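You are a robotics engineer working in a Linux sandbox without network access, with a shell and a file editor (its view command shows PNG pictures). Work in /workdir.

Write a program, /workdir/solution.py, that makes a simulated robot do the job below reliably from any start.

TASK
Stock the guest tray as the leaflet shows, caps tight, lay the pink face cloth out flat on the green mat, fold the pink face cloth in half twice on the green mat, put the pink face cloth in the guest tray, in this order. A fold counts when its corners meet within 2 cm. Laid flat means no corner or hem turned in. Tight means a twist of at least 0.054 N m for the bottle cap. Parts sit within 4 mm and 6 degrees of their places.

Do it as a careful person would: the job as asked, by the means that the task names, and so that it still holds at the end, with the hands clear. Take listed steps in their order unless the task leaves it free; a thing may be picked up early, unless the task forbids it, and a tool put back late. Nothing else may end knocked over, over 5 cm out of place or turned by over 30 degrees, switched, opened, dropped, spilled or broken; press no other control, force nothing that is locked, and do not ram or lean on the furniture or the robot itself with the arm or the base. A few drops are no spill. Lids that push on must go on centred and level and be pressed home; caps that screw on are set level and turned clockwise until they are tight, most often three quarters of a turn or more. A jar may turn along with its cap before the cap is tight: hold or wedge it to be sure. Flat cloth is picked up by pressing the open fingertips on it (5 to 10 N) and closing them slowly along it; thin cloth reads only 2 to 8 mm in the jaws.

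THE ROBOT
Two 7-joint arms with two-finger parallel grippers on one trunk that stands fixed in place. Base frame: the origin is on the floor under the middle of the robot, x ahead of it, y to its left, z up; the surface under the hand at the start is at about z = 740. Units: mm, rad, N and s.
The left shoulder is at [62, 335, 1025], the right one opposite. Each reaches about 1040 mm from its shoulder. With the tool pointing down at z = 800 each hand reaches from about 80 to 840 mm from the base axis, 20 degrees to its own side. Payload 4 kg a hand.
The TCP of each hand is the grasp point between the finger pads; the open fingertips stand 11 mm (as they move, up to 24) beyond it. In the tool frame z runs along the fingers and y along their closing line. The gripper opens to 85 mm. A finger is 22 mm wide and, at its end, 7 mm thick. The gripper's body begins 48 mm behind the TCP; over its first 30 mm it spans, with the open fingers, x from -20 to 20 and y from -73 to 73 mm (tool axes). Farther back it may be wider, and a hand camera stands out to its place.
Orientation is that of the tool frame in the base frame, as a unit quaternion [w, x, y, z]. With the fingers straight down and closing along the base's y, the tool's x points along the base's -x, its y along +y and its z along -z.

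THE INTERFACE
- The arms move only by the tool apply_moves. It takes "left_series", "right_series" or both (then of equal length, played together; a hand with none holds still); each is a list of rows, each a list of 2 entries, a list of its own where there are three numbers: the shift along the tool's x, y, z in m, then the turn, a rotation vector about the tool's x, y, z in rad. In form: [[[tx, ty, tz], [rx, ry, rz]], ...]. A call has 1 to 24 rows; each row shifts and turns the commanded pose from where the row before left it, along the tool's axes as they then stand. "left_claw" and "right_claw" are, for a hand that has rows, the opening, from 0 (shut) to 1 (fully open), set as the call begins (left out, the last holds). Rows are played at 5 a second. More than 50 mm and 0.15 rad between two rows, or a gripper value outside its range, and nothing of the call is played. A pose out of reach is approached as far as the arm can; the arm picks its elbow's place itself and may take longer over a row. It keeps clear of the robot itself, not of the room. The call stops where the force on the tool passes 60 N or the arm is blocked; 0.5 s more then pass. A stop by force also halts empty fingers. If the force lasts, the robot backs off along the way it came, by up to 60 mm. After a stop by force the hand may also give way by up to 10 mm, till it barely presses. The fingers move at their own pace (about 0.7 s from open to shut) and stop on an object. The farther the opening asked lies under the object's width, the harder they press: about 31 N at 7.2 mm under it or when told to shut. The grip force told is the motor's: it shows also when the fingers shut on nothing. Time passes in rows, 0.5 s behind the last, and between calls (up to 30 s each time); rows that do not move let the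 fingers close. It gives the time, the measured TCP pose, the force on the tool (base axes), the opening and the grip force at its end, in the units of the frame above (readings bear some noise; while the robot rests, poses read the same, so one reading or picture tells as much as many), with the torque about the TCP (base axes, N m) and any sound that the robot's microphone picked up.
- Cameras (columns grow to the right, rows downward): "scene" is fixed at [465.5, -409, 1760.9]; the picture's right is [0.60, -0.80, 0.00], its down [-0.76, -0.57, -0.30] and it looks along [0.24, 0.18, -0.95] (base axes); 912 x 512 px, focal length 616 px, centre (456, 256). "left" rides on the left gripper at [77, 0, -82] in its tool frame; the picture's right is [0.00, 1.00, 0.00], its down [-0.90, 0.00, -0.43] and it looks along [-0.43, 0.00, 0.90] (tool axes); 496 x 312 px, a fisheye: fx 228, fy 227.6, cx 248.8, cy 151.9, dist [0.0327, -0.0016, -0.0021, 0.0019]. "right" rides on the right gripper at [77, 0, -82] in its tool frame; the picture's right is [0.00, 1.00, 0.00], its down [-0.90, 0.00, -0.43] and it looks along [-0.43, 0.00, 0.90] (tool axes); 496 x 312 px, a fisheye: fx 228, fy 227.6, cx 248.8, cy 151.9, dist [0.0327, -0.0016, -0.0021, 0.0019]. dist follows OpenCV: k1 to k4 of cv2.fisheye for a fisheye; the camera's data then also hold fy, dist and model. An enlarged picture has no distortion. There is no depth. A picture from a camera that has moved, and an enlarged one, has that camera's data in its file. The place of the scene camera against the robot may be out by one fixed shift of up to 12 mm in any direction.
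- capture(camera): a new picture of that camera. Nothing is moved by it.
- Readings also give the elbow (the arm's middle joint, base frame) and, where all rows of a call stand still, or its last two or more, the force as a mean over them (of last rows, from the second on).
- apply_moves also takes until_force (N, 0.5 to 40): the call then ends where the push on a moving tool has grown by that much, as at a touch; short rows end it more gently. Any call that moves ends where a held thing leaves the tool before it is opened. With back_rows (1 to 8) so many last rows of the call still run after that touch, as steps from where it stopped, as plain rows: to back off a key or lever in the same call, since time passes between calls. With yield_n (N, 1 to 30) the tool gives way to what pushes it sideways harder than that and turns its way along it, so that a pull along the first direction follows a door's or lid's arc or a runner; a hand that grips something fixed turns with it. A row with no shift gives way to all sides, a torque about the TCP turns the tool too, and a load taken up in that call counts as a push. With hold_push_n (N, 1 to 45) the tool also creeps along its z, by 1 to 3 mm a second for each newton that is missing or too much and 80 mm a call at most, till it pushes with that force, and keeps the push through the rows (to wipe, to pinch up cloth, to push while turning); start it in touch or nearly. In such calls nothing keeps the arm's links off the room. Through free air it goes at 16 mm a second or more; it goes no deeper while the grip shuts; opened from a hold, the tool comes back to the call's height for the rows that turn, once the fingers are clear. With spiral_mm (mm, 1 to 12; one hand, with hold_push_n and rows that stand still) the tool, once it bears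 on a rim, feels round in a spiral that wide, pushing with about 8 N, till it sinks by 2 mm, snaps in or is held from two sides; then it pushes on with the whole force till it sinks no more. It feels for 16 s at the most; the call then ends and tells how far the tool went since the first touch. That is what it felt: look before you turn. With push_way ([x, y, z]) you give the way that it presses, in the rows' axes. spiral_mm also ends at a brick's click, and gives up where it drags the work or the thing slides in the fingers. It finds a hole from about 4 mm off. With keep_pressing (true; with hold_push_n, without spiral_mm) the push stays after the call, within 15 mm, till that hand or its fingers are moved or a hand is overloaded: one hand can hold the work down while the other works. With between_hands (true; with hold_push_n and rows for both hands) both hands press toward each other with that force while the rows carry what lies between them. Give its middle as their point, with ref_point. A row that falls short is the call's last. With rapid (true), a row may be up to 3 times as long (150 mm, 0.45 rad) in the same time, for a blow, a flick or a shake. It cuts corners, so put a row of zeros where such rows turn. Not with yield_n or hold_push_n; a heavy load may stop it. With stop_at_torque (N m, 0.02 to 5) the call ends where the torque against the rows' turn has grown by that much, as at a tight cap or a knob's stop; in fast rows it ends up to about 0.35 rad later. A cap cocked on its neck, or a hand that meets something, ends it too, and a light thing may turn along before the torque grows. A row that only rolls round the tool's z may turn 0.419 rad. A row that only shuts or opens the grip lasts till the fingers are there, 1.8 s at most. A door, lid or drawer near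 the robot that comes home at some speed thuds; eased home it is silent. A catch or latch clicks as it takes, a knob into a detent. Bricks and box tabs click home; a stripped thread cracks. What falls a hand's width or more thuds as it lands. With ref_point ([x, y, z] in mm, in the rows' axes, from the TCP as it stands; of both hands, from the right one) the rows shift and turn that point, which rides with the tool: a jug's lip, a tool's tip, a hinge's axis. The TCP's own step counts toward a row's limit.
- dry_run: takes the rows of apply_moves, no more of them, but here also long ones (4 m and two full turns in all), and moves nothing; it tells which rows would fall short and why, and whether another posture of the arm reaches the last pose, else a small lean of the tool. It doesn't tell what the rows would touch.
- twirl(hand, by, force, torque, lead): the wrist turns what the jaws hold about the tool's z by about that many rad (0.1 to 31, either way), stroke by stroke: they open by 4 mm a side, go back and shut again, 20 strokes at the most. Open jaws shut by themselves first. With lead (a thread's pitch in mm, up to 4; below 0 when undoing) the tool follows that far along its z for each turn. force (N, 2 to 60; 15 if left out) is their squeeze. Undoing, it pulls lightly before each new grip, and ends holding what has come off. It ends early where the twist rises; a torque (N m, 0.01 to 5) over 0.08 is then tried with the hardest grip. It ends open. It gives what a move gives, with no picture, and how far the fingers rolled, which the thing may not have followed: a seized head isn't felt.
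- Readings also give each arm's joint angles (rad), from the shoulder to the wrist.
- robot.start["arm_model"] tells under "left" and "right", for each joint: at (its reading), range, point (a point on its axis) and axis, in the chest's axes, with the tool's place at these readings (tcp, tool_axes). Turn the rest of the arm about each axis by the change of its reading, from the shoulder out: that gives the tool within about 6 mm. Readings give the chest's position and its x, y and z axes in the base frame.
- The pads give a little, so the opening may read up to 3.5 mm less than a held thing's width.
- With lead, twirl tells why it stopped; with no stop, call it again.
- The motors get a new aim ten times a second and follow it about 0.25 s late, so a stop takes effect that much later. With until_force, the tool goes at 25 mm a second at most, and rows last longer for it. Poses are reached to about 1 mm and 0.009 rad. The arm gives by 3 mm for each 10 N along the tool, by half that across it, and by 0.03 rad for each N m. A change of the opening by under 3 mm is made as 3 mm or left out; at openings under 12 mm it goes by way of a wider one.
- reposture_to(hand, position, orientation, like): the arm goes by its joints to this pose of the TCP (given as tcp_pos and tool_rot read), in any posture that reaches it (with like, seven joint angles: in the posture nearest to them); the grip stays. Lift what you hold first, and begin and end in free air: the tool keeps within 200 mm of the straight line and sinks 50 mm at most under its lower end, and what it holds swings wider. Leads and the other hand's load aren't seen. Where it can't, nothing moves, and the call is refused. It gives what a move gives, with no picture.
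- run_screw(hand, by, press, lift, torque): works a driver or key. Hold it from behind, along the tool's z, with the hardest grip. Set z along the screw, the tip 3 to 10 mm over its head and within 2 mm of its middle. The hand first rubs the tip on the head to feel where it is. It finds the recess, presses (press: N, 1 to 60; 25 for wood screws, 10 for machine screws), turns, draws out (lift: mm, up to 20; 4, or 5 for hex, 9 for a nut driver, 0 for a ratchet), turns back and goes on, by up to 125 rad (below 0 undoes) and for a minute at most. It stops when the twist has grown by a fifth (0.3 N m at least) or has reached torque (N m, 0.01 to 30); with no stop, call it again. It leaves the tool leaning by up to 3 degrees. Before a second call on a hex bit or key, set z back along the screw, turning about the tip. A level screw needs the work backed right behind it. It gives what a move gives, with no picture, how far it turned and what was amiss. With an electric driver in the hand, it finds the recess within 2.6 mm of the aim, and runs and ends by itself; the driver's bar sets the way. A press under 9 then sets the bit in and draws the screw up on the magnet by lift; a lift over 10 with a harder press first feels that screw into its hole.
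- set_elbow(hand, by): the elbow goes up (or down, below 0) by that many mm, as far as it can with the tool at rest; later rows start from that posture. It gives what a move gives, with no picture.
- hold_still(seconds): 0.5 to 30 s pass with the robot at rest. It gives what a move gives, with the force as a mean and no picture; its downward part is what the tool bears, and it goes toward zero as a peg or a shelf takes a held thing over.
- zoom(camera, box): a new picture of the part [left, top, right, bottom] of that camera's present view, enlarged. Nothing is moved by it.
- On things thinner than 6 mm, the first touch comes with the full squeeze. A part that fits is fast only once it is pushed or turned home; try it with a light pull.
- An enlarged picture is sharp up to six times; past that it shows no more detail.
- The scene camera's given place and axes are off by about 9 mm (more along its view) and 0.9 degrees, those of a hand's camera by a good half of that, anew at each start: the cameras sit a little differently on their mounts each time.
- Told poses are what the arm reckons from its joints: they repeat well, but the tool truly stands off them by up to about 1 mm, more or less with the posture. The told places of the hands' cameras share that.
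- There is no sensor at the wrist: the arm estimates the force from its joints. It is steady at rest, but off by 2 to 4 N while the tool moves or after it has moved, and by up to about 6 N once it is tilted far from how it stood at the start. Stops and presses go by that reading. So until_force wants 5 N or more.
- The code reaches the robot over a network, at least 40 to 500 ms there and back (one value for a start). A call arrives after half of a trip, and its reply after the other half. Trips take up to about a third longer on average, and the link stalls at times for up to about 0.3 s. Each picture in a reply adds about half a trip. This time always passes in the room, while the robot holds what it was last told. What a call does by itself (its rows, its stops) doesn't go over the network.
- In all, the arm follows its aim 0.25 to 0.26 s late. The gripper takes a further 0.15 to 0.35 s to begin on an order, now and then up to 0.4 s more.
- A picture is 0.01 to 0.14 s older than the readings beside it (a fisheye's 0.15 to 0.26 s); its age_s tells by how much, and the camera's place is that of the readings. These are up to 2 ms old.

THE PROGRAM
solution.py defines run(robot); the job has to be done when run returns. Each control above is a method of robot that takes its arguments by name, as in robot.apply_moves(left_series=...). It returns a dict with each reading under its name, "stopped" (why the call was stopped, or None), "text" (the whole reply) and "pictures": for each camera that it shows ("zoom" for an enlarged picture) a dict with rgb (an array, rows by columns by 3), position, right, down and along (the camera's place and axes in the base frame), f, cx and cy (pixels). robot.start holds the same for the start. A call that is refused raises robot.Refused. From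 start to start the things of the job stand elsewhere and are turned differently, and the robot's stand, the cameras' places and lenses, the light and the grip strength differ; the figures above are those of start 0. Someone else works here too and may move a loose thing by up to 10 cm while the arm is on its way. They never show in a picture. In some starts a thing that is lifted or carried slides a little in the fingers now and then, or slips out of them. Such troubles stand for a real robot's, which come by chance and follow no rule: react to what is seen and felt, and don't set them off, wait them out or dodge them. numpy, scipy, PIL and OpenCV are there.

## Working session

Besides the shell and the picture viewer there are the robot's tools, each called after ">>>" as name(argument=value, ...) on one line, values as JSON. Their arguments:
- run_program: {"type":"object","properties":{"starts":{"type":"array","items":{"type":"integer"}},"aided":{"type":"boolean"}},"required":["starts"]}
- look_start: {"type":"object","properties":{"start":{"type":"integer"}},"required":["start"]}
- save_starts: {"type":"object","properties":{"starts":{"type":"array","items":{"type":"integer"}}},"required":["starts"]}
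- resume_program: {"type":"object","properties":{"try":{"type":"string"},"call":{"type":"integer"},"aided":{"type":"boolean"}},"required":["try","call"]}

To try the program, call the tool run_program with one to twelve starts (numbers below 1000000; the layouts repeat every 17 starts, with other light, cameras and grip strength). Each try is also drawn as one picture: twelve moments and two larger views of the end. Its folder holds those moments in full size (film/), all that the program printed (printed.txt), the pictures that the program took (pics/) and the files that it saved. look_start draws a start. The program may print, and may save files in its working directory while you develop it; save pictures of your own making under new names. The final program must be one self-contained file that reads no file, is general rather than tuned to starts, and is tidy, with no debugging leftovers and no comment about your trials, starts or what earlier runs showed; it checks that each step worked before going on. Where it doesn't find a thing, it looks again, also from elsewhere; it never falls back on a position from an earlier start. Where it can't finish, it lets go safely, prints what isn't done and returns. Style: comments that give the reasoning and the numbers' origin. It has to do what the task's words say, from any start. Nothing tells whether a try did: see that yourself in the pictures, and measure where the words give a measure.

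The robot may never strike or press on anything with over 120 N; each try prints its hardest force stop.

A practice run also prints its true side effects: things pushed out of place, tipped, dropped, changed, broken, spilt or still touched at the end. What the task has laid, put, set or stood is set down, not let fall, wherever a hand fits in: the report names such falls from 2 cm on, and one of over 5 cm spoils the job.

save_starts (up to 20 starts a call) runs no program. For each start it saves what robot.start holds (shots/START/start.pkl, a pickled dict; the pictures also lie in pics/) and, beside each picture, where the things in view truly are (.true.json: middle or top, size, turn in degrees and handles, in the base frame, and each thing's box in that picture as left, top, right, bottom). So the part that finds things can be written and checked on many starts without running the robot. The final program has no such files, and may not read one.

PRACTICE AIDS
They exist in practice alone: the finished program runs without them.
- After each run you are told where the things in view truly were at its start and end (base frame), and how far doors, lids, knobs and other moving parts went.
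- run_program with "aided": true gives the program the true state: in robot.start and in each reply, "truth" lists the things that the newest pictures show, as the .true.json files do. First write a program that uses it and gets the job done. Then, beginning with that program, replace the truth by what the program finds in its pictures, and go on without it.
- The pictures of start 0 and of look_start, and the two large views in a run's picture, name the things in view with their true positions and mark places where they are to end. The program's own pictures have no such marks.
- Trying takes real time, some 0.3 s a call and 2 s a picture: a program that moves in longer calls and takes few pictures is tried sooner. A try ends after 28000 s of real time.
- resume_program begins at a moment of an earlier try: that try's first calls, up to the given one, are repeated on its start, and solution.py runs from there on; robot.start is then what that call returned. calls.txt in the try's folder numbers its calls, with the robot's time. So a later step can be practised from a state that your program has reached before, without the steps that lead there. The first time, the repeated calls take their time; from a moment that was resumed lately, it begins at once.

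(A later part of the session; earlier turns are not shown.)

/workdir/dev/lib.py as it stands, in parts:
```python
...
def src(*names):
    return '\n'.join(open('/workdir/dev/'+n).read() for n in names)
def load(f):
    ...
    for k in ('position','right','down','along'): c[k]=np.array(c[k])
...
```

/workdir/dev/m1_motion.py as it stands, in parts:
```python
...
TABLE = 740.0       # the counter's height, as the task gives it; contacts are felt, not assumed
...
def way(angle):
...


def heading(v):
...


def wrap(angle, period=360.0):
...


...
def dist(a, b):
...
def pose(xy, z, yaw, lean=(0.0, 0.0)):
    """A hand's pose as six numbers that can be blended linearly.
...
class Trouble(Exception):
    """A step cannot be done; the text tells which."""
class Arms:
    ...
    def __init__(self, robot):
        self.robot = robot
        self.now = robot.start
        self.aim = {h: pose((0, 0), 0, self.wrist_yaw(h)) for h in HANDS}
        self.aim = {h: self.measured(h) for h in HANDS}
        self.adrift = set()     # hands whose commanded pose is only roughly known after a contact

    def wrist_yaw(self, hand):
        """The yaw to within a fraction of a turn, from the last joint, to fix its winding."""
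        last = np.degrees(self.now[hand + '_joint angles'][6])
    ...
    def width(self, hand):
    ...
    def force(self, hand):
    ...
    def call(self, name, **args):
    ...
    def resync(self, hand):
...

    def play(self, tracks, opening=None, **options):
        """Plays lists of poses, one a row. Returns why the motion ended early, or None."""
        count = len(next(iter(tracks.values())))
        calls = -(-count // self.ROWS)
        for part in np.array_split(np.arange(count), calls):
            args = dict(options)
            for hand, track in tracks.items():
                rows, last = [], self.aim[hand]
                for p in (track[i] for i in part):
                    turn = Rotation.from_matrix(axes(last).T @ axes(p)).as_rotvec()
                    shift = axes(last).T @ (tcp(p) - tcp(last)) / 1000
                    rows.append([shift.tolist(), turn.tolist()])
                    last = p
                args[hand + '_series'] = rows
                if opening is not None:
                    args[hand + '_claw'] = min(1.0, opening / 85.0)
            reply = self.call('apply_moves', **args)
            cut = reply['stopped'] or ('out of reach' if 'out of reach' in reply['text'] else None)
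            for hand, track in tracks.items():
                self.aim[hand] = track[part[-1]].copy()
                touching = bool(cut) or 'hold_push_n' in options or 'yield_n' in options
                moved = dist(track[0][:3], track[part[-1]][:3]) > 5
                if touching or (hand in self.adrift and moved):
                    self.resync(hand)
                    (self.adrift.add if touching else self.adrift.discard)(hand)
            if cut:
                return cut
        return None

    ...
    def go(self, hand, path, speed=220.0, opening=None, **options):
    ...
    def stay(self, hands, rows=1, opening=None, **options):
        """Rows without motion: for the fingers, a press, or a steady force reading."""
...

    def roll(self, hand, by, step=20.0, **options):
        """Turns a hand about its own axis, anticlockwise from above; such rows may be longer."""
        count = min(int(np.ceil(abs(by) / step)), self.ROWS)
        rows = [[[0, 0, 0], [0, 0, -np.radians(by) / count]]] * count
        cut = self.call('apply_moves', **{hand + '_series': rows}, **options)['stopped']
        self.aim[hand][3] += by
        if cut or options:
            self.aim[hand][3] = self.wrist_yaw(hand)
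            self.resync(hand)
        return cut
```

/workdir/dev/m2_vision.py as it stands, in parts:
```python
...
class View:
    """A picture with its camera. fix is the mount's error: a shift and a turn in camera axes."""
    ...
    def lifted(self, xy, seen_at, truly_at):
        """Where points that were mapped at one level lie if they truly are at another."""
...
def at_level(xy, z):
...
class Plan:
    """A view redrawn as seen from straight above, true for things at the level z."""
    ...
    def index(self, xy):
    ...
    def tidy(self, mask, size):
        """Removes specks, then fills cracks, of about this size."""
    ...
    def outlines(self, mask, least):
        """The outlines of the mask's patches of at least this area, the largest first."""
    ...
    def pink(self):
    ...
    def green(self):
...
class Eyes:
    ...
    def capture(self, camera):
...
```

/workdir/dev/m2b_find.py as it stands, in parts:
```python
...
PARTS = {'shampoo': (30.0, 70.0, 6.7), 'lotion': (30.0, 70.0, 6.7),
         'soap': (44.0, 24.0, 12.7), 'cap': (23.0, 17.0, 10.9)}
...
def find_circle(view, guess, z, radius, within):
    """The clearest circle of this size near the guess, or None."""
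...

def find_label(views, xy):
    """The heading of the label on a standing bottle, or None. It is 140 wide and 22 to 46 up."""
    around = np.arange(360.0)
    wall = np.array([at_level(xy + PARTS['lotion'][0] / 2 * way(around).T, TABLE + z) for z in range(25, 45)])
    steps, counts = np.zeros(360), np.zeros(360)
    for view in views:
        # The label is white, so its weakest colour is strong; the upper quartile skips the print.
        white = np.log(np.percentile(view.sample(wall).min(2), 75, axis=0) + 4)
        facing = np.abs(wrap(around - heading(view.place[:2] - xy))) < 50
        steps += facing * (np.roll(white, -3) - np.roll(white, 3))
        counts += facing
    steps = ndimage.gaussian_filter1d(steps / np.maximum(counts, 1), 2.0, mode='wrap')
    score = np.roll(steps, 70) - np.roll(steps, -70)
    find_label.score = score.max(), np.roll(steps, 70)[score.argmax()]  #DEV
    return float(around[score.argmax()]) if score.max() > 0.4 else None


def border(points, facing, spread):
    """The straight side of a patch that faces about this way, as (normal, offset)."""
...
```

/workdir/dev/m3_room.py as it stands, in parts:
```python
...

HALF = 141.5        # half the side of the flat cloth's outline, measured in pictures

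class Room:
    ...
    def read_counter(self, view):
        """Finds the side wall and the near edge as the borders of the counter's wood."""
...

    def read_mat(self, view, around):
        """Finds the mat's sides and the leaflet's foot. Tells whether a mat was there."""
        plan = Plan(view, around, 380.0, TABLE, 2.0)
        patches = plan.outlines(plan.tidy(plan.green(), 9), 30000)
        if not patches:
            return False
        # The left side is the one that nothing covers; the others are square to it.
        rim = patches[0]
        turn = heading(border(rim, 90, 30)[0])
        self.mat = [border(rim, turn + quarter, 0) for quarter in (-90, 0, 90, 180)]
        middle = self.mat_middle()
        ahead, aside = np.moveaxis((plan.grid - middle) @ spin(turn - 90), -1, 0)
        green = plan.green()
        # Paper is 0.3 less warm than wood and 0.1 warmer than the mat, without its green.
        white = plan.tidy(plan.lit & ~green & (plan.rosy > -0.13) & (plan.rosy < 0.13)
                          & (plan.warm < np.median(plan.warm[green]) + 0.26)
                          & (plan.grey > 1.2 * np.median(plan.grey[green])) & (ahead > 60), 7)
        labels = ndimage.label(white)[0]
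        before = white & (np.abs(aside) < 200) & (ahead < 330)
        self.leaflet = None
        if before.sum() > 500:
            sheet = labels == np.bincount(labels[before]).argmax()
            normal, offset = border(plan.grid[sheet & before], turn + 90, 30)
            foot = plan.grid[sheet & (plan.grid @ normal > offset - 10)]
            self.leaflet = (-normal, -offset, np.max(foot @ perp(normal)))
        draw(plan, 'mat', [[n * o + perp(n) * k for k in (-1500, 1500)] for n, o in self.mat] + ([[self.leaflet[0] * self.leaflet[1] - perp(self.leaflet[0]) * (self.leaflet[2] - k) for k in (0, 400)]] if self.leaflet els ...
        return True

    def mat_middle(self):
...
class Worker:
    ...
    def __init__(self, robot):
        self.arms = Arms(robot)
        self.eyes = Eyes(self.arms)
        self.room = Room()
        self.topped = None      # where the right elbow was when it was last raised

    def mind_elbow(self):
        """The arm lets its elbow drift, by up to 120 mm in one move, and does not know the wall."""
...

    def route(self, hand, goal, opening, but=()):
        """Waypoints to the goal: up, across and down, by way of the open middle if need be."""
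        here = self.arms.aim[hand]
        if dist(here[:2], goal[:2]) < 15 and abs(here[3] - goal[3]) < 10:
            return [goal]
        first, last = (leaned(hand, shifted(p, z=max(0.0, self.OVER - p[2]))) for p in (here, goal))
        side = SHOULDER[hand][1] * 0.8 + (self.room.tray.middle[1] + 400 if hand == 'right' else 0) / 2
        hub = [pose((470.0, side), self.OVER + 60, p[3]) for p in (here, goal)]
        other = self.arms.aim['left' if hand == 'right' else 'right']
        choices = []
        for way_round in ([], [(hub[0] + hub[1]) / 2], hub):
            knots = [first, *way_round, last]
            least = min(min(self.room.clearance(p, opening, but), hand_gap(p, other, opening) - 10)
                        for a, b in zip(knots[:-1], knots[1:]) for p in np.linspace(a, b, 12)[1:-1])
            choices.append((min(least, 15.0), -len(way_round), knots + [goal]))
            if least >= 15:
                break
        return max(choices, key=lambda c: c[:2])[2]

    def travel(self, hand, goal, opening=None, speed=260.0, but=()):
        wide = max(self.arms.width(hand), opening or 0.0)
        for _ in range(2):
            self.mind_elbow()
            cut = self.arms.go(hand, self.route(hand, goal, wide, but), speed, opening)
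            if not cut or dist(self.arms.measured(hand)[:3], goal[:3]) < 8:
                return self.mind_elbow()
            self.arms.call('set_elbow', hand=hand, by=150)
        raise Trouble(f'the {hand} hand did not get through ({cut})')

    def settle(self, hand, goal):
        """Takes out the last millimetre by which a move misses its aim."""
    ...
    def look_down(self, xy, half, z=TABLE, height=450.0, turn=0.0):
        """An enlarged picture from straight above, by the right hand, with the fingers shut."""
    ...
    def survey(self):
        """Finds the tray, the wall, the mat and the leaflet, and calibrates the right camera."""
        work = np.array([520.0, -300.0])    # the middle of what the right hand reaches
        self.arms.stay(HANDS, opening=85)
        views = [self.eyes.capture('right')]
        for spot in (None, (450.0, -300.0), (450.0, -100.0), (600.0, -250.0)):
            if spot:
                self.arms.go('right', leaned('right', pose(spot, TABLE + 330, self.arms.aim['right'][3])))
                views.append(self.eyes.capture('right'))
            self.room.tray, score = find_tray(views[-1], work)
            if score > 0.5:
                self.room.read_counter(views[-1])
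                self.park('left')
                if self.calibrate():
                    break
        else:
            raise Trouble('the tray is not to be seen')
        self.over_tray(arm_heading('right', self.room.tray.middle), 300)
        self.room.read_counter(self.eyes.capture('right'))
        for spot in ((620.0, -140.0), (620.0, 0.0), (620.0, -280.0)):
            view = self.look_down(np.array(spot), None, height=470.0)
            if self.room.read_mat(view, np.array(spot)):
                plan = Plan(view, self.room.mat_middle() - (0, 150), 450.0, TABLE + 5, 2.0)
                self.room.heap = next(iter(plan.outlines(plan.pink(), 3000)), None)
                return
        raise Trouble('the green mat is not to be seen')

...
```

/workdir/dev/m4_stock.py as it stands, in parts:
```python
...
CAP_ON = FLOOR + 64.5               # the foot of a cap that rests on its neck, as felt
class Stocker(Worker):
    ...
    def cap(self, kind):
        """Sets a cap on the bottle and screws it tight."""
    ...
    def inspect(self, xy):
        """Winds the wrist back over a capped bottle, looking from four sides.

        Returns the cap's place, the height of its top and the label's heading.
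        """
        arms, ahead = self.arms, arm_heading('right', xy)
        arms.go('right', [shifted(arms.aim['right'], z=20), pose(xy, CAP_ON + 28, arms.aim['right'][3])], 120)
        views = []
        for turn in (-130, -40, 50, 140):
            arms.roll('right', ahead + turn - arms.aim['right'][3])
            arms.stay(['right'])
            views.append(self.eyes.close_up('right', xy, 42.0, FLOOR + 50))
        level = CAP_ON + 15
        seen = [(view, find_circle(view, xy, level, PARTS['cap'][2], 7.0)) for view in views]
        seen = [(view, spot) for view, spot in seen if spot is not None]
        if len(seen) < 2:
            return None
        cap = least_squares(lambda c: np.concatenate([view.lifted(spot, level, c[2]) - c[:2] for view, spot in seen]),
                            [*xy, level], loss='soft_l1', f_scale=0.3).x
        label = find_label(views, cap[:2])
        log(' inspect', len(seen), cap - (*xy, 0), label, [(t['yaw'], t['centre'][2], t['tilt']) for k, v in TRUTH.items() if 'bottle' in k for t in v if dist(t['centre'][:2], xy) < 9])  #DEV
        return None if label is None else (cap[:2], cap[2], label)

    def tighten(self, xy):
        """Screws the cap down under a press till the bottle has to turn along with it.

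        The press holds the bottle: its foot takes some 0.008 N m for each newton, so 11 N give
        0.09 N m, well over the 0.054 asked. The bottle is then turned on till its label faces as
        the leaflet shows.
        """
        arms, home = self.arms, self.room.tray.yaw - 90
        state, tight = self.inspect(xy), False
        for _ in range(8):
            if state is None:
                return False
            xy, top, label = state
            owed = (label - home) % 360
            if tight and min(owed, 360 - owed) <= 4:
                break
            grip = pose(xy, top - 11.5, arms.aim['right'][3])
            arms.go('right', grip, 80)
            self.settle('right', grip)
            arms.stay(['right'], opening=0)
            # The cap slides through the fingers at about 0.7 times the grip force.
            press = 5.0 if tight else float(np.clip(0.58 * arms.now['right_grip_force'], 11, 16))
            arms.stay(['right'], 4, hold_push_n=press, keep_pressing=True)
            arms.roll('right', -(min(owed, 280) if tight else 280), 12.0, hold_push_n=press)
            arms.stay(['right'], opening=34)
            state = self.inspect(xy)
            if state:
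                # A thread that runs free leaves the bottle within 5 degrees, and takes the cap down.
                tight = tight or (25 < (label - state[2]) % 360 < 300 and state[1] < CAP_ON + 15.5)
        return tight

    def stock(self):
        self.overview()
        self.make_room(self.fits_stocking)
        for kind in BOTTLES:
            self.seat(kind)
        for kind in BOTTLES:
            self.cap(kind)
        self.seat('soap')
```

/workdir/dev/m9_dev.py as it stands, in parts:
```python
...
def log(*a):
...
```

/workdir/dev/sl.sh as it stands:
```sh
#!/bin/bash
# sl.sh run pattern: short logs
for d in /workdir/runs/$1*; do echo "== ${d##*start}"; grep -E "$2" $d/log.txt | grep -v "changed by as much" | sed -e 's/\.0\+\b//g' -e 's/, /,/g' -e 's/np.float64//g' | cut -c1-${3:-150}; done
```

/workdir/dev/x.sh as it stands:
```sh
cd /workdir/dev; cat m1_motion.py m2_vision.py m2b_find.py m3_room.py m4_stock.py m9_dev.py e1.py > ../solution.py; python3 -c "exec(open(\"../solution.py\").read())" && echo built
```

```bash
cd /workdir && bash dev/sl.sh 024_start107 'inspect|lowered|slide|sight|bed|fix' ; bash dev/sl.sh 024_start105 'inspect|slide|bed|fix'; bash dev/sl.sh 024 'None|spiral|first touch|leaves|left the|slip' | grep -v inspect; bash dev/sl.sh 024 'fix|bed' | paste - - - ; grep -h "out of reach" runs/024_start10[134]/trace.txt | cut -c1-170 | head -5; for s in 101 103 106; do grep -c . runs/024_start$s/trace.txt; head -30 runs/024_start$s/calls.txt | tr '\n' ' ' | sed 's/apply_moves/m/g'; echo; done
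```

```text
== 107
fix [31,88,-35,1,-2,-1] 19 0.13
bed [-39.1,9.7] [680.2,-164.7]
 sight lotion [-0.3,0.3]
 lowered [0.1,-0.1,-0.1,-0.2,-0.1,0.1]
 sight lotion [0.3,-0.4]
 sight shampoo [-0,-0.7]
 lowered [0.4,-0.1,-0.6,-0.1,-0,0.3]
 sight shampoo [0,-0.4]
 sight lotion [-0.2,-0]
 sight cap [-0.5,0.4]
 lowered [0.2,0.2,-0.5,-0,-0.2,0.2]
 inspect 4 [-0.4,0,825.2] 189 [(-89,780,0),(-89,818,0)]
 inspect 4 [1.8,0,822.8] 187 [(-91,780,0),(-10,816,0)]
 inspect 4 [0.6,0.6,820.3] 155 [(-110,780,0),(70,814,0)]
 inspect 4 [0.2,-0.6,820.6] 236 [(-30,780,0),(150,814,0)]
 inspect 4 [0,1,820.3] 194 [(-84,780,0),(96,814,0)]
 inspect 4 [0.1,-0.2,820.6] 181 [(-96,780,0),(84,814,0)]
 sight shampoo [-0.6,-0.2]
 sight cap [-0.2,-0.2]
 lowered [0.8,0.3,-0.8,-0,0,0]
 inspect 4 [0.2,-0.3,825.2] 201 [(-78,780,0),(-89,818,0)]
 inspect 4 [1.3,0.3,823] 197 [(-82,780,0),(-10,816,0)]
 inspect 4 [0.5,0.5,820.6] 178 [(-99,780,0),(70,814,0)]
 inspect 4 [0.9,-0.1,820.6] 264 [(-11,780,0),(158,814,0)]
 inspect 4 [0.4,-0.4,820.8] 183 [(-94,780,0),(75,814,0)]
 sight soap [-0.7,-0.4]
 lowered [0.6,0.1,-0.3,0.3,-0.1,0.2]
 sight soap [0.6,-0.7]
slide [0,-110] 0
== 105
fix [12,-17,41,1,3,1] 19 0.07
bed [18.1,9.8] [639.1,-113.7]
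 inspect 4 [-0.4,0.4,825.3] 218 [(-54,780,0),(-54,818,0)]
 inspect 4 [1.1,-0.4,822.8] 215 [(-59,780,0),(22,816,0)]
 inspect 4 [-0.5,1.1,820.7] 196 [(-77,780,0),(103,814,0)]
 inspect 4 [1.2,-0.7,820.7] 286 [(25,780,0),(-155,814,0)]
 inspect 4 [0.2,0.3,820.5] 227 [(-46,780,0),(134,814,0)]
 inspect 4 [0,0.2,820.7] 205 [(-59,780,0),(121,814,0)]
 inspect 4 [-0.1,-0.6,820.5] 284 [(21,780,0),(-159,814,0)]
 inspect 4 [0.3,0.4,820.4] 225 [(-48,780,0),(132,814,0)]
 inspect 4 [-0.3,0.8,820.7] 216 [(-57,780,0),(123,814,0)]
 inspect 4 [-0,-0.2,825.4] 209 [(-55,780,0),(-55,818,0)]
 inspect 4 [0.7,0.1,822.9] 207 [(-56,780,0),(25,816,0)]
 inspect 4 [0.3,0.8,820.7] 198 [(-65,780,0),(115,814,0)]
 inspect 4 [0,0.6,820.9] 198 [(-67,780,0),(113,814,0)]
 inspect 4 [0.1,-1,820.8] 290 [(28,780,0),(-152,814,0)]
 inspect 4 [-0.9,0.7,820.7] 297 [(24,780,0),(-157,814,0)]
 inspect 4 [0.6,-1.2,820.6] 206 [(-58,780,0),(122,814,0)]
 inspect 4 [-0.5,-1.9,820.6] 301 [(27,780,0),(-153,814,0)]
 inspect 4 [-0.1,-0.2,820.8] 218 [(-55,780,0),(125,814,0)]
slide [-30,-20] 24
== 100
== 101
 sight cap None
 sight cap None
 sight cap None
== 102
== 103
== 104
== 105
== 106
== 107
== 109
== 111
== 112
== 113
== 100	fix [7,-92,-56,-0,-1,-1] 18 0.11	bed [17.8,10.3] [660.6,-216]
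== 101	fix [-13,32,56,2,2,1] 20 0.09	bed [17.9,10.2] [640.7,-113]
== 102	fix [-24,-74,-26,3,6,2] 20 0.15	bed [18,10] [644,-114.3]
== 103	fix [7,-7,-35,5,3,1] 20 0.09	bed [18.1,9.8] [640.6,-114]
== 104	fix [-50,-21,-51,-0,-3,-0] 21 0.12	bed [11.9,10.1] [693.5,-163.2]
== 105	fix [12,-17,41,1,3,1] 19 0.07	bed [18.1,9.8] [639.1,-113.7]
== 106	fix [-62,18,-4,-4,-0,0] 20 0.07	bed [11.9,10.1] [644.2,-117.4]
== 107	fix [31,88,-35,1,-2,-1] 19 0.13	bed [-39.1,9.7] [680.2,-164.7]
== 109	fix [38,-3,6,4,-2,-1] 19 0.10	bed [-39.1,9.7] [667,-165]
== 111	fix [15,-0,19,-1,-2,-1] 21 0.08	bed [17.9,10.2] [640.3,-114.6]
== 112	fix [41,2,38,1,6,1] 18 0.08	bed [-0.1,10] [641.3,-113]
== 113	fix [17,-22,36,-1,3,1] 20 0.09	bed [-3.2,9.9] [687,-216]
[24/22.5] set_e r [480.1, -415.7, 899.3, 93.3, -0.2, -0.0] F [-0.6, 0.3, 0.0] Tz 0.05 w 85.3 0.1 E [223, -382, 1409] {'by': 100} ['right hand out of reach, approached as 
[338/224.9] apply r [545.9, -345.7, 808.2, 123.9, 0.2, -0.6] F [1.3, -1.2, 3.0] Tz 0.01 w 22.3 37.5 E [388, -75, 1089] {'hold_push_n': 16.0} ['right hand out of reach, ap
[28/26.8] set_e r [464.1, -384.1, 899.6, 97.2, -0.1, -0.1] F [-0.1, 1.3, -0.6] Tz 0.1 w 85.1 0.0 E [207, -415, 1410] {'by': 100} ['right hand out of reach, approached as 
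[185/138.1] set_e r [542.1, -416.1, 839.5, 17.9, -0.1, 0.5] F [-1.0, 0.5, 0.6] Tz 0.31 w 44.9 0.0 E [293, -417, 1364] {'by': 100} ['right hand out of reach, approached as
[324/246.8] apply r [551.9, -358.7, 805.8, 123.0, 0.7, -0.5] F [0.9, -1.2, -0.9] Tz 0.0 w 22.4 21.9 E [394, -85, 1101] {'hold_push_n': 12.701999999999998} ['right hand ou
136
1 0.8 s m 2 1.0 s capture 3 6.6 s m 4 8.3 s m 5 9.2 s m 6 9.3 s zoom 7 12.4 s m 8 13.2 s m 9 13.4 s zoom 10 16.7 s m 11 17.5 s m 12 17.7 s zoom 13 21.0 s m 14 22.5 s set_elbow 15 23.3 s m 16 23.5 s zoom 17 35.9 s m 18 36.7 s m 19 36.8 s zoom 20 37.0 s capture 21 39.6 s m 22 40.4 s m 23 40.6 s capture 24 43.4 s m 25 44.3 s m 26 44.4 s zoom 27 47.1 s m 28 47.9 s m 29 48.1 s zoom 30 51.6 s m 
138
1 1.0 s m 2 1.4 s capture 3 7.4 s m 4 9.7 s m 5 10.8 s m 6 11.2 s zoom 7 14.8 s m 8 15.9 s m 9 16.3 s zoom 10 20.0 s m 11 21.1 s m 12 21.5 s zoom 13 25.2 s m 14 26.8 s set_elbow 15 27.9 s m 16 28.3 s zoom 17 39.9 s m 18 41.0 s m 19 41.4 s zoom 20 42.0 s capture 21 45.0 s m 22 46.1 s m 23 46.6 s capture 24 49.8 s m 25 50.9 s m 26 51.4 s zoom 27 54.2 s m 28 55.3 s m 29 55.7 s zoom 30 60.6 s m 
103
1 1.4 s m 2 1.6 s capture 3 7.4 s m 4 8.9 s m 5 9.8 s m 6 10.0 s zoom 7 13.3 s m 8 14.2 s m 9 14.5 s zoom 10 17.9 s m 11 18.8 s m 12 19.1 s zoom 13 22.5 s m 14 23.4 s m 15 23.6 s zoom 16 35.6 s m 17 36.6 s m 18 36.8 s zoom 19 37.1 s capture 20 40.0 s m 21 41.0 s m 22 41.2 s capture 23 44.5 s m 24 45.4 s m 25 45.6 s zoom 26 48.2 s m 27 49.1 s m 28 49.3 s zoom 29 53.6 s m 30 54.5 s m 
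```

```bash
cd /workdir && python3 - <<'E'
s=open('dev/m1_motion.py').read()
s=s.replace('''        self.adrift = set()     # hands whose commanded pose is only roughly known after a contact
''','''        self.adrift = set()     # hands whose commanded pose is only roughly known after a contact
        self.wall = (way(-90), 590.0)   # normal and offset; taken to be close until it is seen
        self.topped = None      # where the right elbow was when it was last raised
''')
s=s.replace('''    def play(self, tracks, opening=None, **options):
        """Plays lists of poses, one a row. Returns why the motion ended early, or None."""
        count = len(next(iter(tracks.values())))
        calls = -(-count // self.ROWS)
        for part in np.array_split(np.arange(count), calls):
            args = dict(options)
''','''    def mind_elbow(self, goal):
        """Raises the right elbow if the next move might take it to the wall, of which the arm knows nothing.

        The elbow is 72 thick. It drifts to the right by 0.8 for each degree of an anticlockwise
        roll, and follows the hand by about half.
        """
        normal, offset = self.wall
        step, elbow = goal - self.aim['right'], self.now['right_elbow']
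        drift = 0.9 * max(step[3], 0) + 0.6 * max(normal @ step[:2], 0) + 0.15 * np.linalg.norm(step[:3]) + dist(step[4:], 0)
        if offset - normal @ elbow[:2] < 100 + drift and (self.topped is None or dist(elbow, self.topped) > 25):
            self.topped = self.call('set_elbow', hand='right', by=150)['right_elbow']

    def play(self, tracks, opening=None, **options):
        """Plays lists of poses, one a row. Returns why the motion ended early, or None."""
        count = len(next(iter(tracks.values())))
        calls = -(-count // self.ROWS)
        if 'right' in tracks:
            yaws = [self.aim['right'][3]] + [p[3] for p in tracks['right']]
            calls = max(calls, int(np.ceil(np.maximum(np.diff(yaws), 0).sum() / 95)))
        for part in np.array_split(np.arange(count), calls):
            args = dict(options)
            if 'right' in tracks and not options:
                self.mind_elbow(tracks['right'][part[-1]])
''')
a=s.index("    def roll(self")
s=s[:a]+'''    def screw(self, hand, by, press):
        """Turns a hand clockwise about its own axis under a steady press.

        Rows of more than about 8 degrees would be made up by swinging the elbow.
        """
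        count = int(np.ceil(by / 8.0))
        for part in np.array_split(np.arange(count), -(-count // self.ROWS)):
            rows = [[[0, 0, 0], [0, 0, np.radians(by) / count]]] * len(part)
            reply = self.call('apply_moves', **{hand + '_series': rows}, hold_push_n=press, keep_pressing=True)
            self.aim[hand][3] -= by * len(part) / count / (2 if reply['stopped'] else 1)
            self.resync(hand)
            if reply['stopped']:
                break
'''
open('dev/m1_motion.py','w').write(s)

s=open('dev/m3_room.py').read()
a=s.index("        self.topped = None"); b=s.index("    def route(self")
s=s[:a]+"\n"+s[b:]
s=s.replace("            self.mind_elbow()\n            cut","            cut").replace("                return self.mind_elbow()","                return")
s=s.replace('''                self.room.read_counter(views[-1])
''','''                self.room.read_counter(views[-1])
                self.arms.wall = self.room.wall
''')
a=s.index("        self.room.read_counter(self.eyes.capture('right'))"); b=s.index("        raise Trouble('the green mat")
s=s[:a]+'''        views = [self.eyes.capture('right')]
        self.room.read_counter(views[0])
        self.arms.wall = self.room.wall
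        for spot in ((620.0, -140.0), (520.0, -100.0), (620.0, -280.0)):
            views.append(self.look_down(np.array(spot), None, height=470.0))
            if self.room.read_mat(views, np.array([620.0, -140.0])):
                plan = Plan(views[1], self.room.mat_middle() - (0, 150), 450.0, TABLE + 5, 2.0)
                self.room.heap = next(iter(plan.outlines(plan.pink(), 3000)), None)
                return
'''+s[b:]
a=s.index("    def read_mat(self"); b=s.index("        middle = self.mat_middle()\n        ahead, aside")
s=s[:a]+'''    def read_mat(self, views, around):
        """Finds the mat's sides, and the leaflet's foot in the second view. Tells whether that worked."""
        plans = [Plan(view, around, 380.0, TABLE, 2.0) for view in views]
        plan = plans[1]
        patches = plan.outlines(np.any([p.tidy(p.green(), 15) for p in plans], 0), 30000)
        if not patches:
            return False
        # The leaflet may cover the far side and the tray the right one, so the size gives those.
        left = border(patches[0], 90, 30)
        turn = heading(left[0])
        near, far = border(patches[0], turn + 90, 0), border(patches[0], turn - 90, 0)
        if not 315 < near[1] + far[1] < MAT[0] + 20:
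            return False
        self.mat = [(-near[0], MAT[0] - near[1]), left, near, (-left[0], MAT[1] - left[1])]
'''+s[b:]
s=s.replace("HALF = 141.5 ","MAT = (360.0, 330.0)    # its depth and width, measured in pictures\nHALF = 141.5     ")
open('dev/m3_room.py','w').write(s)

s=open('dev/m2b_find.py').read()
s=s.replace('''def find_label(views, xy):
    """The heading of the label on a standing bottle, or None. It is 140 wide and 22 to 46 up."""
    around = np.arange(360.0)
    wall = np.array([at_level(xy + PARTS['lotion'][0] / 2 * way(around).T, TABLE + z) for z in range(25, 45)])
    steps, counts = np.zeros(360), np.zeros(360)
    for view in views:
''','''def find_label(sightings):
    """The heading of a standing bottle's label, or None. It is 140 degrees wide and 22 to 46 up.

    sightings are views from all round, each with the bottle's place as that view shows it.
    """
    around = np.arange(360.0)
    steps, counts = np.zeros(360), np.zeros(360)
    for view, xy in sightings:
        wall = np.array([at_level(xy + PARTS['lotion'][0] / 2 * way(around).T, TABLE + z) for z in range(25, 45)])
''')
s=s.replace('''    find_label.score = score.max(), np.roll(steps, 70)[score.argmax()]  #DEV
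    return float(around[score.argmax()]) if score.max() > 0.4 else None
''','''    if score.max() < 0.4:
        return None
    # Each edge is placed by itself; their mean is free of any error in the label's width.
    near = score.argmax() + np.arange(-14, 15)
    edges = [np.maximum(sign * steps[(near - sign * 70) % 360], 0) ** 3 for sign in (1, -1)]
    return float(np.mean([near @ edge / edge.sum() for edge in edges if edge.max() > 0.2 ** 3]) % 360)
''')
open('dev/m2b_find.py','w').write(s)

s=open('dev/m4_stock.py').read()
s=s.replace("            arms.roll('right', ahead + turn - arms.aim['right'][3])\n","            arms.go('right', pose(xy, CAP_ON + 28, ahead + turn))\n")
s=s.replace("        label = find_label(views, cap[:2])\n","""        # The bottle's axis as each view has it cancels most of what is left of the camera's error.
        label = find_label([(view, view.lifted(spot, level, self.cap_level(cap[2]))) for view, spot in seen])
""".replace("self.cap_level(cap[2])","CAP_ON + 13"))
a=s.index("        state, tight = self.inspect(xy), False"); b=s.index("    def stock(self)")
s=s[:a]+'''        state, tight = self.inspect(xy), False
        rest = state[1] if state else None
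        for _ in range(7):
            if state is None:
                break
            xy, top, label = state
            owed = (label - home) % 360
            if tight and (owed <= 3.5 or owed >= 355):
                break
            grip = pose(xy, CAP_ON + 5.5 + top - rest, arms.aim['right'][3])
            arms.go('right', grip, 80)
            self.settle('right', grip)
            arms.stay(['right'], opening=0)
            # The cap slides through the fingers at about 0.7 times the grip force.
            press = 5.0 if tight else float(np.clip(0.58 * arms.now['right_grip_force'], 11, 16))
            arms.stay(['right'], 4, hold_push_n=press, keep_pressing=True)
            arms.screw('right', min(owed - 1, 275) if tight else 275, press)
            arms.stay(['right'], opening=34)
            state = self.inspect(xy)
            if state:
                # A thread that runs free leaves the bottle within 5 degrees, and takes the cap
                # down by 3 a turn.
                tight = tight or (40 < (label - state[2]) % 360 < 300 and state[1] < rest - 1.8)
        return tight

'''+s[b:]
open('dev/m4_stock.py','w').write(s)
E
bash dev/x.sh
cat > /tmp/t2.py <<'E'
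import sys,re; sys.path.insert(0,'/workdir/dev')
from lib import *
exec(src('m1_motion.py','m2_vision.py','m2b_find.py'))
for s,fix,xys in ((107,[3.1,8.8,-3.5,.1,-.2,-.1],[(558,-280),(610,-279)]),(105,[1.2,-1.7,4.1,.1,.3,.1],[(460,-281),(502,-250)])):
    d=f'runs/024_start{s}'
    V=[View(load(f),np.array(fix)) for f in sorted(glob.glob(d+'/pics/*zoom.png'))]
    V=[v for v in V if abs(v.place[2]-943.5)<8+abs(fix[2])]
    T=[int(m) for m in re.findall(r'inspect.*?\[\((-?\d+)\.0, 780',open(d+'/log.txt').read())]
    k=0; i=0; out=[]
    while i+3<len(V):
        g=V[i:i+4]; c=np.mean([v.place[:2] for v in g],0)
        if all(abs(dist(v.place[:2],c)-77)<14 for v in g) and dist(g[0].place[:2],g[2].place[:2])>130:
            seen=[(v,find_circle(v,c,824.5,10.9,9)) for v in g]
            r=[]
            for L in (820.5,822.5,824.5): r.append(round(wrap(find_label([(v,v.lifted(p,824.5,L)) for v,p in seen if p is not None])-(T[k]-90))))
            out.append(r); k+=1; i+=4
        else: i+=1
    print(s,out)
E
python3 /tmp/t2.py
```

```text
built
107 [[1, 1, 1], [1, 0, 0], [0, 0, -1], [0, 0, 0], [1, 1, 1], [0, 0, 0], [2, 1, 1], [1, 1, 1], [0, -1, -1], [0, 0, -1], [0, 0, 0]]
105 [[-2, -1, -1], [0, 0, 0], [21, 21, 22], [-82, -82, -81], [-19, -19, -19], [-13, -6, -6], [8, 8, 7], [-10, -10, -9], [89, 88, 88]]
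```

>>> run_program(starts=[100,102,103,104,113], aided=true)

```text
start 100: the program ran to its end; ended at 509 s after 347 calls; force stops 0; side effects: none; picture: runs/025_start100/film.png
truly, at the start (base frame, mm): guest tray middle [482.0, -468.0, 750.0], turned 98.0 degrees; little shampoo bottle middle [424.0, -393.0, 780.0], turned 98.0 degrees; little lotion bottle middle [439.0, -490.0, 780.0], turned 98.0 degrees; round soap middle [511.0, -385.0, 757.0], turned 98.0 degrees; bottle cap middle [478.0, -440.0, 753.0], turned 98.0 degrees; bottle cap middle [534.0, -480.0, 753.0], turned 98.0 degrees; pink face cloth middle [772.0, -533.0, 761.0], its own corners [[790.0, -457.0, 749.0], [716.0, -523.0, 743.0], [752.0, -673.0, 743.0], [860.0, -473.0, 745.0]], 34% lying open; green mat top [640.0, -215.0, 740.0], turned -90.0 degrees; guest tray inside top [477.0, -435.0, 745.0], turned 98.0 degrees; yellow t-shirt middle [624.0, 54.0, 763.0], its own corners (two of the hem, then the upper outer ends) [[535.0, 35.0, 742.0], [605.0, -24.0, 755.0], [679.0, -33.0, 751.0], [589.0, 156.0, 741.0]], the middle of its top edge [731.0, 22.0, 754.0], 24% lying open
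truly, at the end (base frame, mm): guest tray middle [485.0, -527.0, 750.0], turned 99.0 degrees; little shampoo bottle middle [441.0, -627.0, 780.0], turned 99.0 degrees; little lotion bottle middle [492.0, -618.0, 780.0], turned 98.0 degrees; round soap middle [550.0, -610.0, 757.0], turned 98.0 degrees; bottle cap middle [441.0, -627.0, 814.0], turned -81.0 degrees; bottle cap middle [492.0, -618.0, 814.0], turned -83.0 degrees; pink face cloth middle [772.0, -533.0, 761.0], its own corners [[790.0, -457.0, 749.0], [716.0, -523.0, 743.0], [752.0, -673.0, 743.0], [860.0, -473.0, 745.0]], 34% lying open; green mat top [640.0, -215.0, 740.0], turned -90.0 degrees; guest tray inside top [479.0, -494.0, 745.0], turned 99.0 degrees; folded blue t-shirt middle [611.0, 294.0, 770.0], turned -89.0 degrees; folded blue t-shirt middle [607.0, 287.0, 750.0], turned -91.0 degrees; yellow t-shirt middle [624.0, 54.0, 763.0], its own corners (two of the hem, then the upper outer ends) [[535.0, 35.0, 742.0], [605.0, -24.0, 755.0], [679.0, -33.0, 751.0], [589.0, 156.0, 741.0]], the middle of its top edge [731.0, 22.0, 754.0], 24% lying open

start 102: the program ran to its end; ended at 496 s after 341 calls; force stops 0; side effects: none; picture: runs/025_start102/film.png
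truly, at the start (base frame, mm): guest tray middle [530.0, -300.0, 750.0], turned 70.0 degrees; little shampoo bottle middle [514.0, -206.0, 780.0], turned 70.0 degrees; little lotion bottle middle [481.0, -299.0, 780.0], turned 70.0 degrees; round soap middle [595.0, -240.0, 757.0], turned 70.0 degrees; bottle cap middle [539.0, -273.0, 753.0], turned 70.0 degrees; bottle cap middle [570.0, -335.0, 753.0], turned 70.0 degrees; pink face cloth middle [792.0, -425.0, 761.0], its own corners [[814.0, -353.0, 744.0], [739.0, -418.0, 743.0], [773.0, -565.0, 743.0], [892.0, -369.0, 744.0]], 33% lying open; green mat top [640.0, -115.0, 740.0], turned -90.0 degrees; guest tray inside top [541.0, -268.0, 745.0], turned 70.0 degrees; yellow t-shirt middle [624.0, 155.0, 763.0], its own corners (two of the hem, then the upper outer ends) [[535.0, 135.0, 742.0], [605.0, 76.0, 755.0], [679.0, 67.0, 751.0], [589.0, 256.0, 741.0]], the middle of its top edge [731.0, 122.0, 754.0], 24% lying open
truly, at the end (base frame, mm): guest tray middle [499.0, -410.0, 750.0], turned 70.0 degrees; little shampoo bottle middle [411.0, -476.0, 780.0], turned 71.0 degrees; little lotion bottle middle [460.0, -495.0, 780.0], turned 71.0 degrees; round soap middle [517.0, -515.0, 757.0], turned 70.0 degrees; bottle cap middle [460.0, -495.0, 814.0], turned -110.0 degrees; bottle cap middle [411.0, -476.0, 814.0], turned -109.0 degrees; pink face cloth middle [792.0, -425.0, 761.0], its own corners [[814.0, -353.0, 744.0], [739.0, -418.0, 743.0], [773.0, -565.0, 743.0], [892.0, -369.0, 744.0]], 33% lying open; green mat top [640.0, -115.0, 740.0], turned -90.0 degrees; guest tray inside top [511.0, -379.0, 745.0], turned 70.0 degrees; folded blue t-shirt middle [611.0, 394.0, 770.0], turned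 -89.0 degrees; folded blue t-shirt middle [607.0, 387.0, 750.0], turned -91.0 degrees; yellow t-shirt middle [624.0, 155.0, 763.0], its own corners (two of the hem, then the upper outer ends) [[535.0, 135.0, 742.0], [605.0, 76.0, 755.0], [679.0, 67.0, 751.0], [589.0, 256.0, 741.0]], the middle of its top edge [731.0, 122.0, 754.0], 24% lying open

start 103: the program ran to its end; ended at 650 s after 348 calls; force stops 0; side effects: none; picture: runs/025_start103/film.png
truly, at the start (base frame, mm): guest tray middle [461.0, -379.0, 750.0], turned -162.0 degrees; little shampoo bottle middle [396.0, -449.0, 780.0], turned -162.0 degrees; little lotion bottle middle [490.0, -418.0, 780.0], turned -162.0 degrees; round soap middle [374.0, -364.0, 757.0], turned -162.0 degrees; bottle cap middle [434.0, -388.0, 753.0], turned -162.0 degrees; bottle cap middle [464.0, -325.0, 753.0], turned -162.0 degrees; pink face cloth middle [770.0, -436.0, 761.0], its own corners [[791.0, -364.0, 743.0], [716.0, -425.0, 743.0], [737.0, -574.0, 743.0], [875.0, -385.0, 744.0]], 35% lying open; green mat top [640.0, -115.0, 740.0], turned -90.0 degrees; guest tray inside top [429.0, -390.0, 745.0], turned -162.0 degrees; yellow t-shirt middle [624.0, 154.0, 763.0], its own corners (two of the hem, then the upper outer ends) [[535.0, 135.0, 742.0], [605.0, 76.0, 755.0], [679.0, 67.0, 751.0], [589.0, 256.0, 741.0]], the middle of its top edge [731.0, 122.0, 754.0], 24% lying open
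truly, at the end (base frame, mm): guest tray middle [464.0, -390.0, 750.0], turned -170.0 degrees; little shampoo bottle middle [566.0, -433.0, 780.0], turned -168.0 degrees; little lotion bottle middle [556.0, -381.0, 780.0], turned -168.0 degrees; round soap middle [545.0, -323.0, 757.0], turned -170.0 degrees; bottle cap middle [566.0, -433.0, 814.0], turned 12.0 degrees; bottle cap middle [556.0, -381.0, 814.0], turned 6.0 degrees; pink face cloth middle [770.0, -436.0, 761.0], its own corners [[791.0, -364.0, 743.0], [716.0, -425.0, 743.0], [737.0, -574.0, 743.0], [875.0, -385.0, 744.0]], 35% lying open; green mat top [640.0, -115.0, 740.0], turned -90.0 degrees; guest tray inside top [431.0, -396.0, 745.0], turned -170.0 degrees; folded blue t-shirt middle [611.0, 394.0, 770.0], turned -89.0 degrees; folded blue t-shirt middle [607.0, 387.0, 750.0], turned -91.0 degrees; yellow t-shirt middle [624.0, 154.0, 763.0], its own corners (two of the hem, then the upper outer ends) [[535.0, 135.0, 742.0], [605.0, 76.0, 755.0], [679.0, 67.0, 751.0], [589.0, 256.0, 741.0]], the middle of its top edge [731.0, 122.0, 754.0], 24% lying open

start 104: the program ran to its end; ended at 186 s after 108 calls; force stops 0; side effects: none; picture: runs/025_start104/film.png
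truly, at the start (base frame, mm): guest tray middle [545.0, -383.0, 750.0], turned 69.0 degrees; little shampoo bottle middle [531.0, -289.0, 780.0], turned 69.0 degrees; little lotion bottle middle [496.0, -382.0, 780.0], turned 69.0 degrees; round soap middle [611.0, -325.0, 757.0], turned 69.0 degrees; bottle cap middle [555.0, -357.0, 753.0], turned 69.0 degrees; bottle cap middle [584.0, -420.0, 753.0], turned 69.0 degrees; pink face cloth middle [850.0, -446.0, 763.0], its own corners [[855.0, -372.0, 745.0], [803.0, -455.0, 743.0], [880.0, -582.0, 743.0], [922.0, -366.0, 744.0]], 32% lying open; green mat top [690.0, -165.0, 740.0], turned -90.0 degrees; guest tray inside top [557.0, -352.0, 745.0], turned 69.0 degrees; yellow t-shirt middle [674.0, 104.0, 763.0], its own corners (two of the hem, then the upper outer ends) [[585.0, 85.0, 742.0], [655.0, 26.0, 755.0], [729.0, 17.0, 751.0], [639.0, 206.0, 741.0]], the middle of its top edge [781.0, 72.0, 754.0], 24% lying open
truly, at the end (base frame, mm): guest tray middle [545.0, -383.0, 750.0], turned 69.0 degrees; little shampoo bottle middle [456.0, -448.0, 780.0], turned 69.0 degrees; little lotion bottle middle [505.0, -466.0, 780.0], turned 69.0 degrees; round soap middle [611.0, -325.0, 757.0], turned 69.0 degrees; bottle cap middle [555.0, -357.0, 753.0], turned 69.0 degrees; bottle cap middle [505.0, -466.0, 818.0], turned 69.0 degrees; pink face cloth middle [850.0, -446.0, 763.0], its own corners [[855.0, -372.0, 745.0], [803.0, -455.0, 743.0], [880.0, -582.0, 743.0], [922.0, -366.0, 744.0]], 32% lying open; green mat top [690.0, -165.0, 740.0], turned -90.0 degrees; guest tray inside top [557.0, -352.0, 745.0], turned 69.0 degrees; folded blue t-shirt middle [661.0, 344.0, 770.0], turned -89.0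 degrees; folded blue t-shirt middle [657.0, 337.0, 750.0], turned -91.0 degrees
the cap of the lotion is not on tight

start 113: the program ran to its end; ended at 578 s after 364 calls; force stops 0; side effects: none; picture: runs/025_start113/film.png
truly, at the start (base frame, mm): guest tray middle [555.0, -536.0, 750.0], turned 124.0 degrees; little shampoo bottle middle [470.0, -494.0, 780.0], turned 124.0 degrees; little lotion bottle middle [526.0, -575.0, 780.0], turned 124.0 degrees; round soap middle [545.0, -448.0, 757.0], turned 124.0 degrees; bottle cap middle [539.0, -513.0, 753.0], turned 124.0 degrees; bottle cap middle [608.0, -524.0, 753.0], turned 124.0 degrees; pink face cloth middle [838.0, -513.0, 762.0], its own corners [[885.0, -456.0, 745.0], [790.0, -488.0, 743.0], [785.0, -643.0, 743.0], [941.0, -484.0, 744.0]], 33% lying open; green mat top [690.0, -215.0, 740.0], turned -90.0 degrees; guest tray inside top [536.0, -508.0, 745.0], turned 124.0 degrees; yellow t-shirt middle [674.0, 55.0, 763.0], its own corners (two of the hem, then the upper outer ends) [[585.0, 35.0, 742.0], [655.0, -24.0, 755.0], [729.0, -33.0, 751.0], [639.0, 156.0, 741.0]], the middle of its top edge [781.0, 22.0, 754.0], 24% lying open
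truly, at the end (base frame, mm): guest tray middle [536.0, -488.0, 750.0], turned 149.0 degrees; little shampoo bottle middle [584.0, -587.0, 780.0], turned 149.0 degrees; little lotion bottle middle [612.0, -542.0, 780.0], turned 151.0 degrees; round soap middle [642.0, -492.0, 757.0], turned 149.0 degrees; bottle cap middle [584.0, -587.0, 814.0], turned -32.0 degrees; bottle cap middle [612.0, -542.0, 814.0], turned -30.0 degrees; pink face cloth middle [838.0, -513.0, 762.0], its own corners [[885.0, -456.0, 745.0], [790.0, -488.0, 743.0], [785.0, -643.0, 743.0], [941.0, -484.0, 744.0]], 33% lying open; green mat top [690.0, -215.0, 740.0], turned -90.0 degrees; guest tray inside top [507.0, -471.0, 745.0], turned 149.0 degrees; folded blue t-shirt middle [661.0, 294.0, 770.0], turned -89.0 degrees; folded blue t-shirt middle [657.0, 287.0, 750.0], turned -91.0 degrees
```

```bash
cd /workdir; bash dev/sl.sh 025 'inspect|slide|None|!|bed' 110 | grep -v "out of reach,approached as far as the arm can: row 1'" | sed 's/ inspect//' | head -90
```

```text
== 100
bed [17.8,10.3] [640.8,-218.8]
 4 [0.2,1,823.5] 8.30 [(98,780,0),(98,818,0)]
 4 [1.1,-0.8,821.2] 6.59 [(96,780,0),(-178,816,0)]
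 4 [0.1,0.1,818.9] 358.71 [(88,780,0),(-92,814,0)]
 4 [0.3,0.2,818.8] 93.02 [(-179,780,0),(0,814,0)]
 4 [0.1,0.3,819] 7.82 [(97,780,0),(-83,814,0)]
 4 [0.4,-0.7,823.4] 8.52 [(99,780,0),(99,818,0)]
 4 [1.4,-0.7,821.3] 6.12 [(96,780,0),(-178,816,0)]
 4 [0.3,0.6,818.9] 356.98 [(86,780,0),(-94,814,0)]
 4 [0.1,0.1,819] 88.49 [(177,780,0),(-3,814,0)]
 4 [0.3,0.2,819.1] 9.05 [(99,780,0),(-81,814,0)]
slide [0,-60] 0
== 102
bed [17.9,10.2] [641.8,-113.5]
 4 [-0,-0.2,823] 340.89 [(71,780,0),(70,818,0)]
 4 [0.8,0.1,820.7] 338.29 [(69,780,0),(154,816,0)]
 4 [-0,0.6,818.4] 329.78 [(60,780,0),(-121,814,0)]
 4 [0.2,0.3,818.4] 63.26 [(154,780,0),(-27,814,0)]
 4 [-0.7,-1.6,818.5] 340.53 [(71,780,0),(-109,814,0)]
 4 [-1.2,0.7,823] 340.75 [(71,780,0),(70,818,0)]
 4 [1.1,-0.4,820.6] 337.39 [(68,780,0),(154,816,0)]
 4 [0.6,0.5,818.4] 330.06 [(61,780,0),(-120,814,0)]
 4 [0.1,0.4,818.3] 66.88 [(157,780,0),(-24,814,0)]
 4 [-1.3,-0.9,818.4] 340.84 [(72,780,0),(-109,814,0)]
slide [-30,-110] 0
== 103
bed [18.1,9.8] [640.6,-115.8]
  ! 186.40 ['the right tool went since the first touch: [0.3,1.3,-2.9]']
 4 [1,-0.4,826.3] 120.22 [(-148,780,0),(-155,818,0)]
 4 [1.3,-0.3,823.9] 119.08 [(-150,780,0),(-71,816,0)]
 4 [0.3,0.2,821.6] 112.27 [(-157,780,0),(17,814,0)]
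 4 [0.5,0,821.7] 215.79 [(-53,780,0),(120,814,0)]
 4 [-0.1,0.3,821.7] 109.22 [(-160,780,0),(14,814,0)]
 4 [0.2,0.1,826] 105.76 [(-163,780,0),(-162,818,0)]
 4 [0.8,-0.6,823.9] 105.57 [(-163,780,0),(-78,816,0)]
 4 [0.1,0.2,821.8] 101.75 [(-168,780,0),(12,814,0)]
 4 [-0,0.4,821.7] 206.38 [(-64,780,0),(116,814,0)]
 4 [0.7,-0.1,821.6] 108.77 [(-161,780,0),(19,814,0)]
slide [0,-10] -8
== 104
bed [11.8,10.2] [693.2,-164]
 4 [0.2,0,825.1] None [(69,780,0),(69,818,0)]
== 113
bed [-6.2,9.9] [688.1,-216.1]
slide [0,80] 0
 4 [-0.8,-0.2,825.9] 37.25 [(127,780,0),(125,818,0)]
 4 [1.9,-0.4,823.5] 32.75 [(122,780,0),(-148,816,0)]
 4 [-0,0.3,821.3] 29.49 [(119,780,0),(-62,814,0)]
 4 [0.6,-0.3,821.2] 140.50 [(-129,780,0),(50,814,0)]
 4 [0.3,-0,821.3] 37.84 [(127,780,0),(-53,814,0)]
 4 [-0.2,-0.8,825.9] 37.44 [(126,780,0),(125,818,0)]
 4 [0.8,0.5,823.6] 33.85 [(123,780,0),(-148,816,0)]
 4 [0.3,-0.2,821.2] 30.82 [(121,780,0),(-60,814,0)]
 4 [0.4,0.3,821.1] 136.76 [(-134,780,0),(45,814,0)]
 4 [0.3,0.1,821.3] 36.81 [(126,780,0),(-55,814,0)]
slide [-20,-30] 24
```

```bash
cd /workdir && python3 dev/mont.py /tmp/a.png 4 330 $(ls runs/025_start104/pics/*zoom.png | tail -4) $(ls runs/025_start103/pics/*zoom.png | sed -n '20,23p')
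```

```text
(no output)
```

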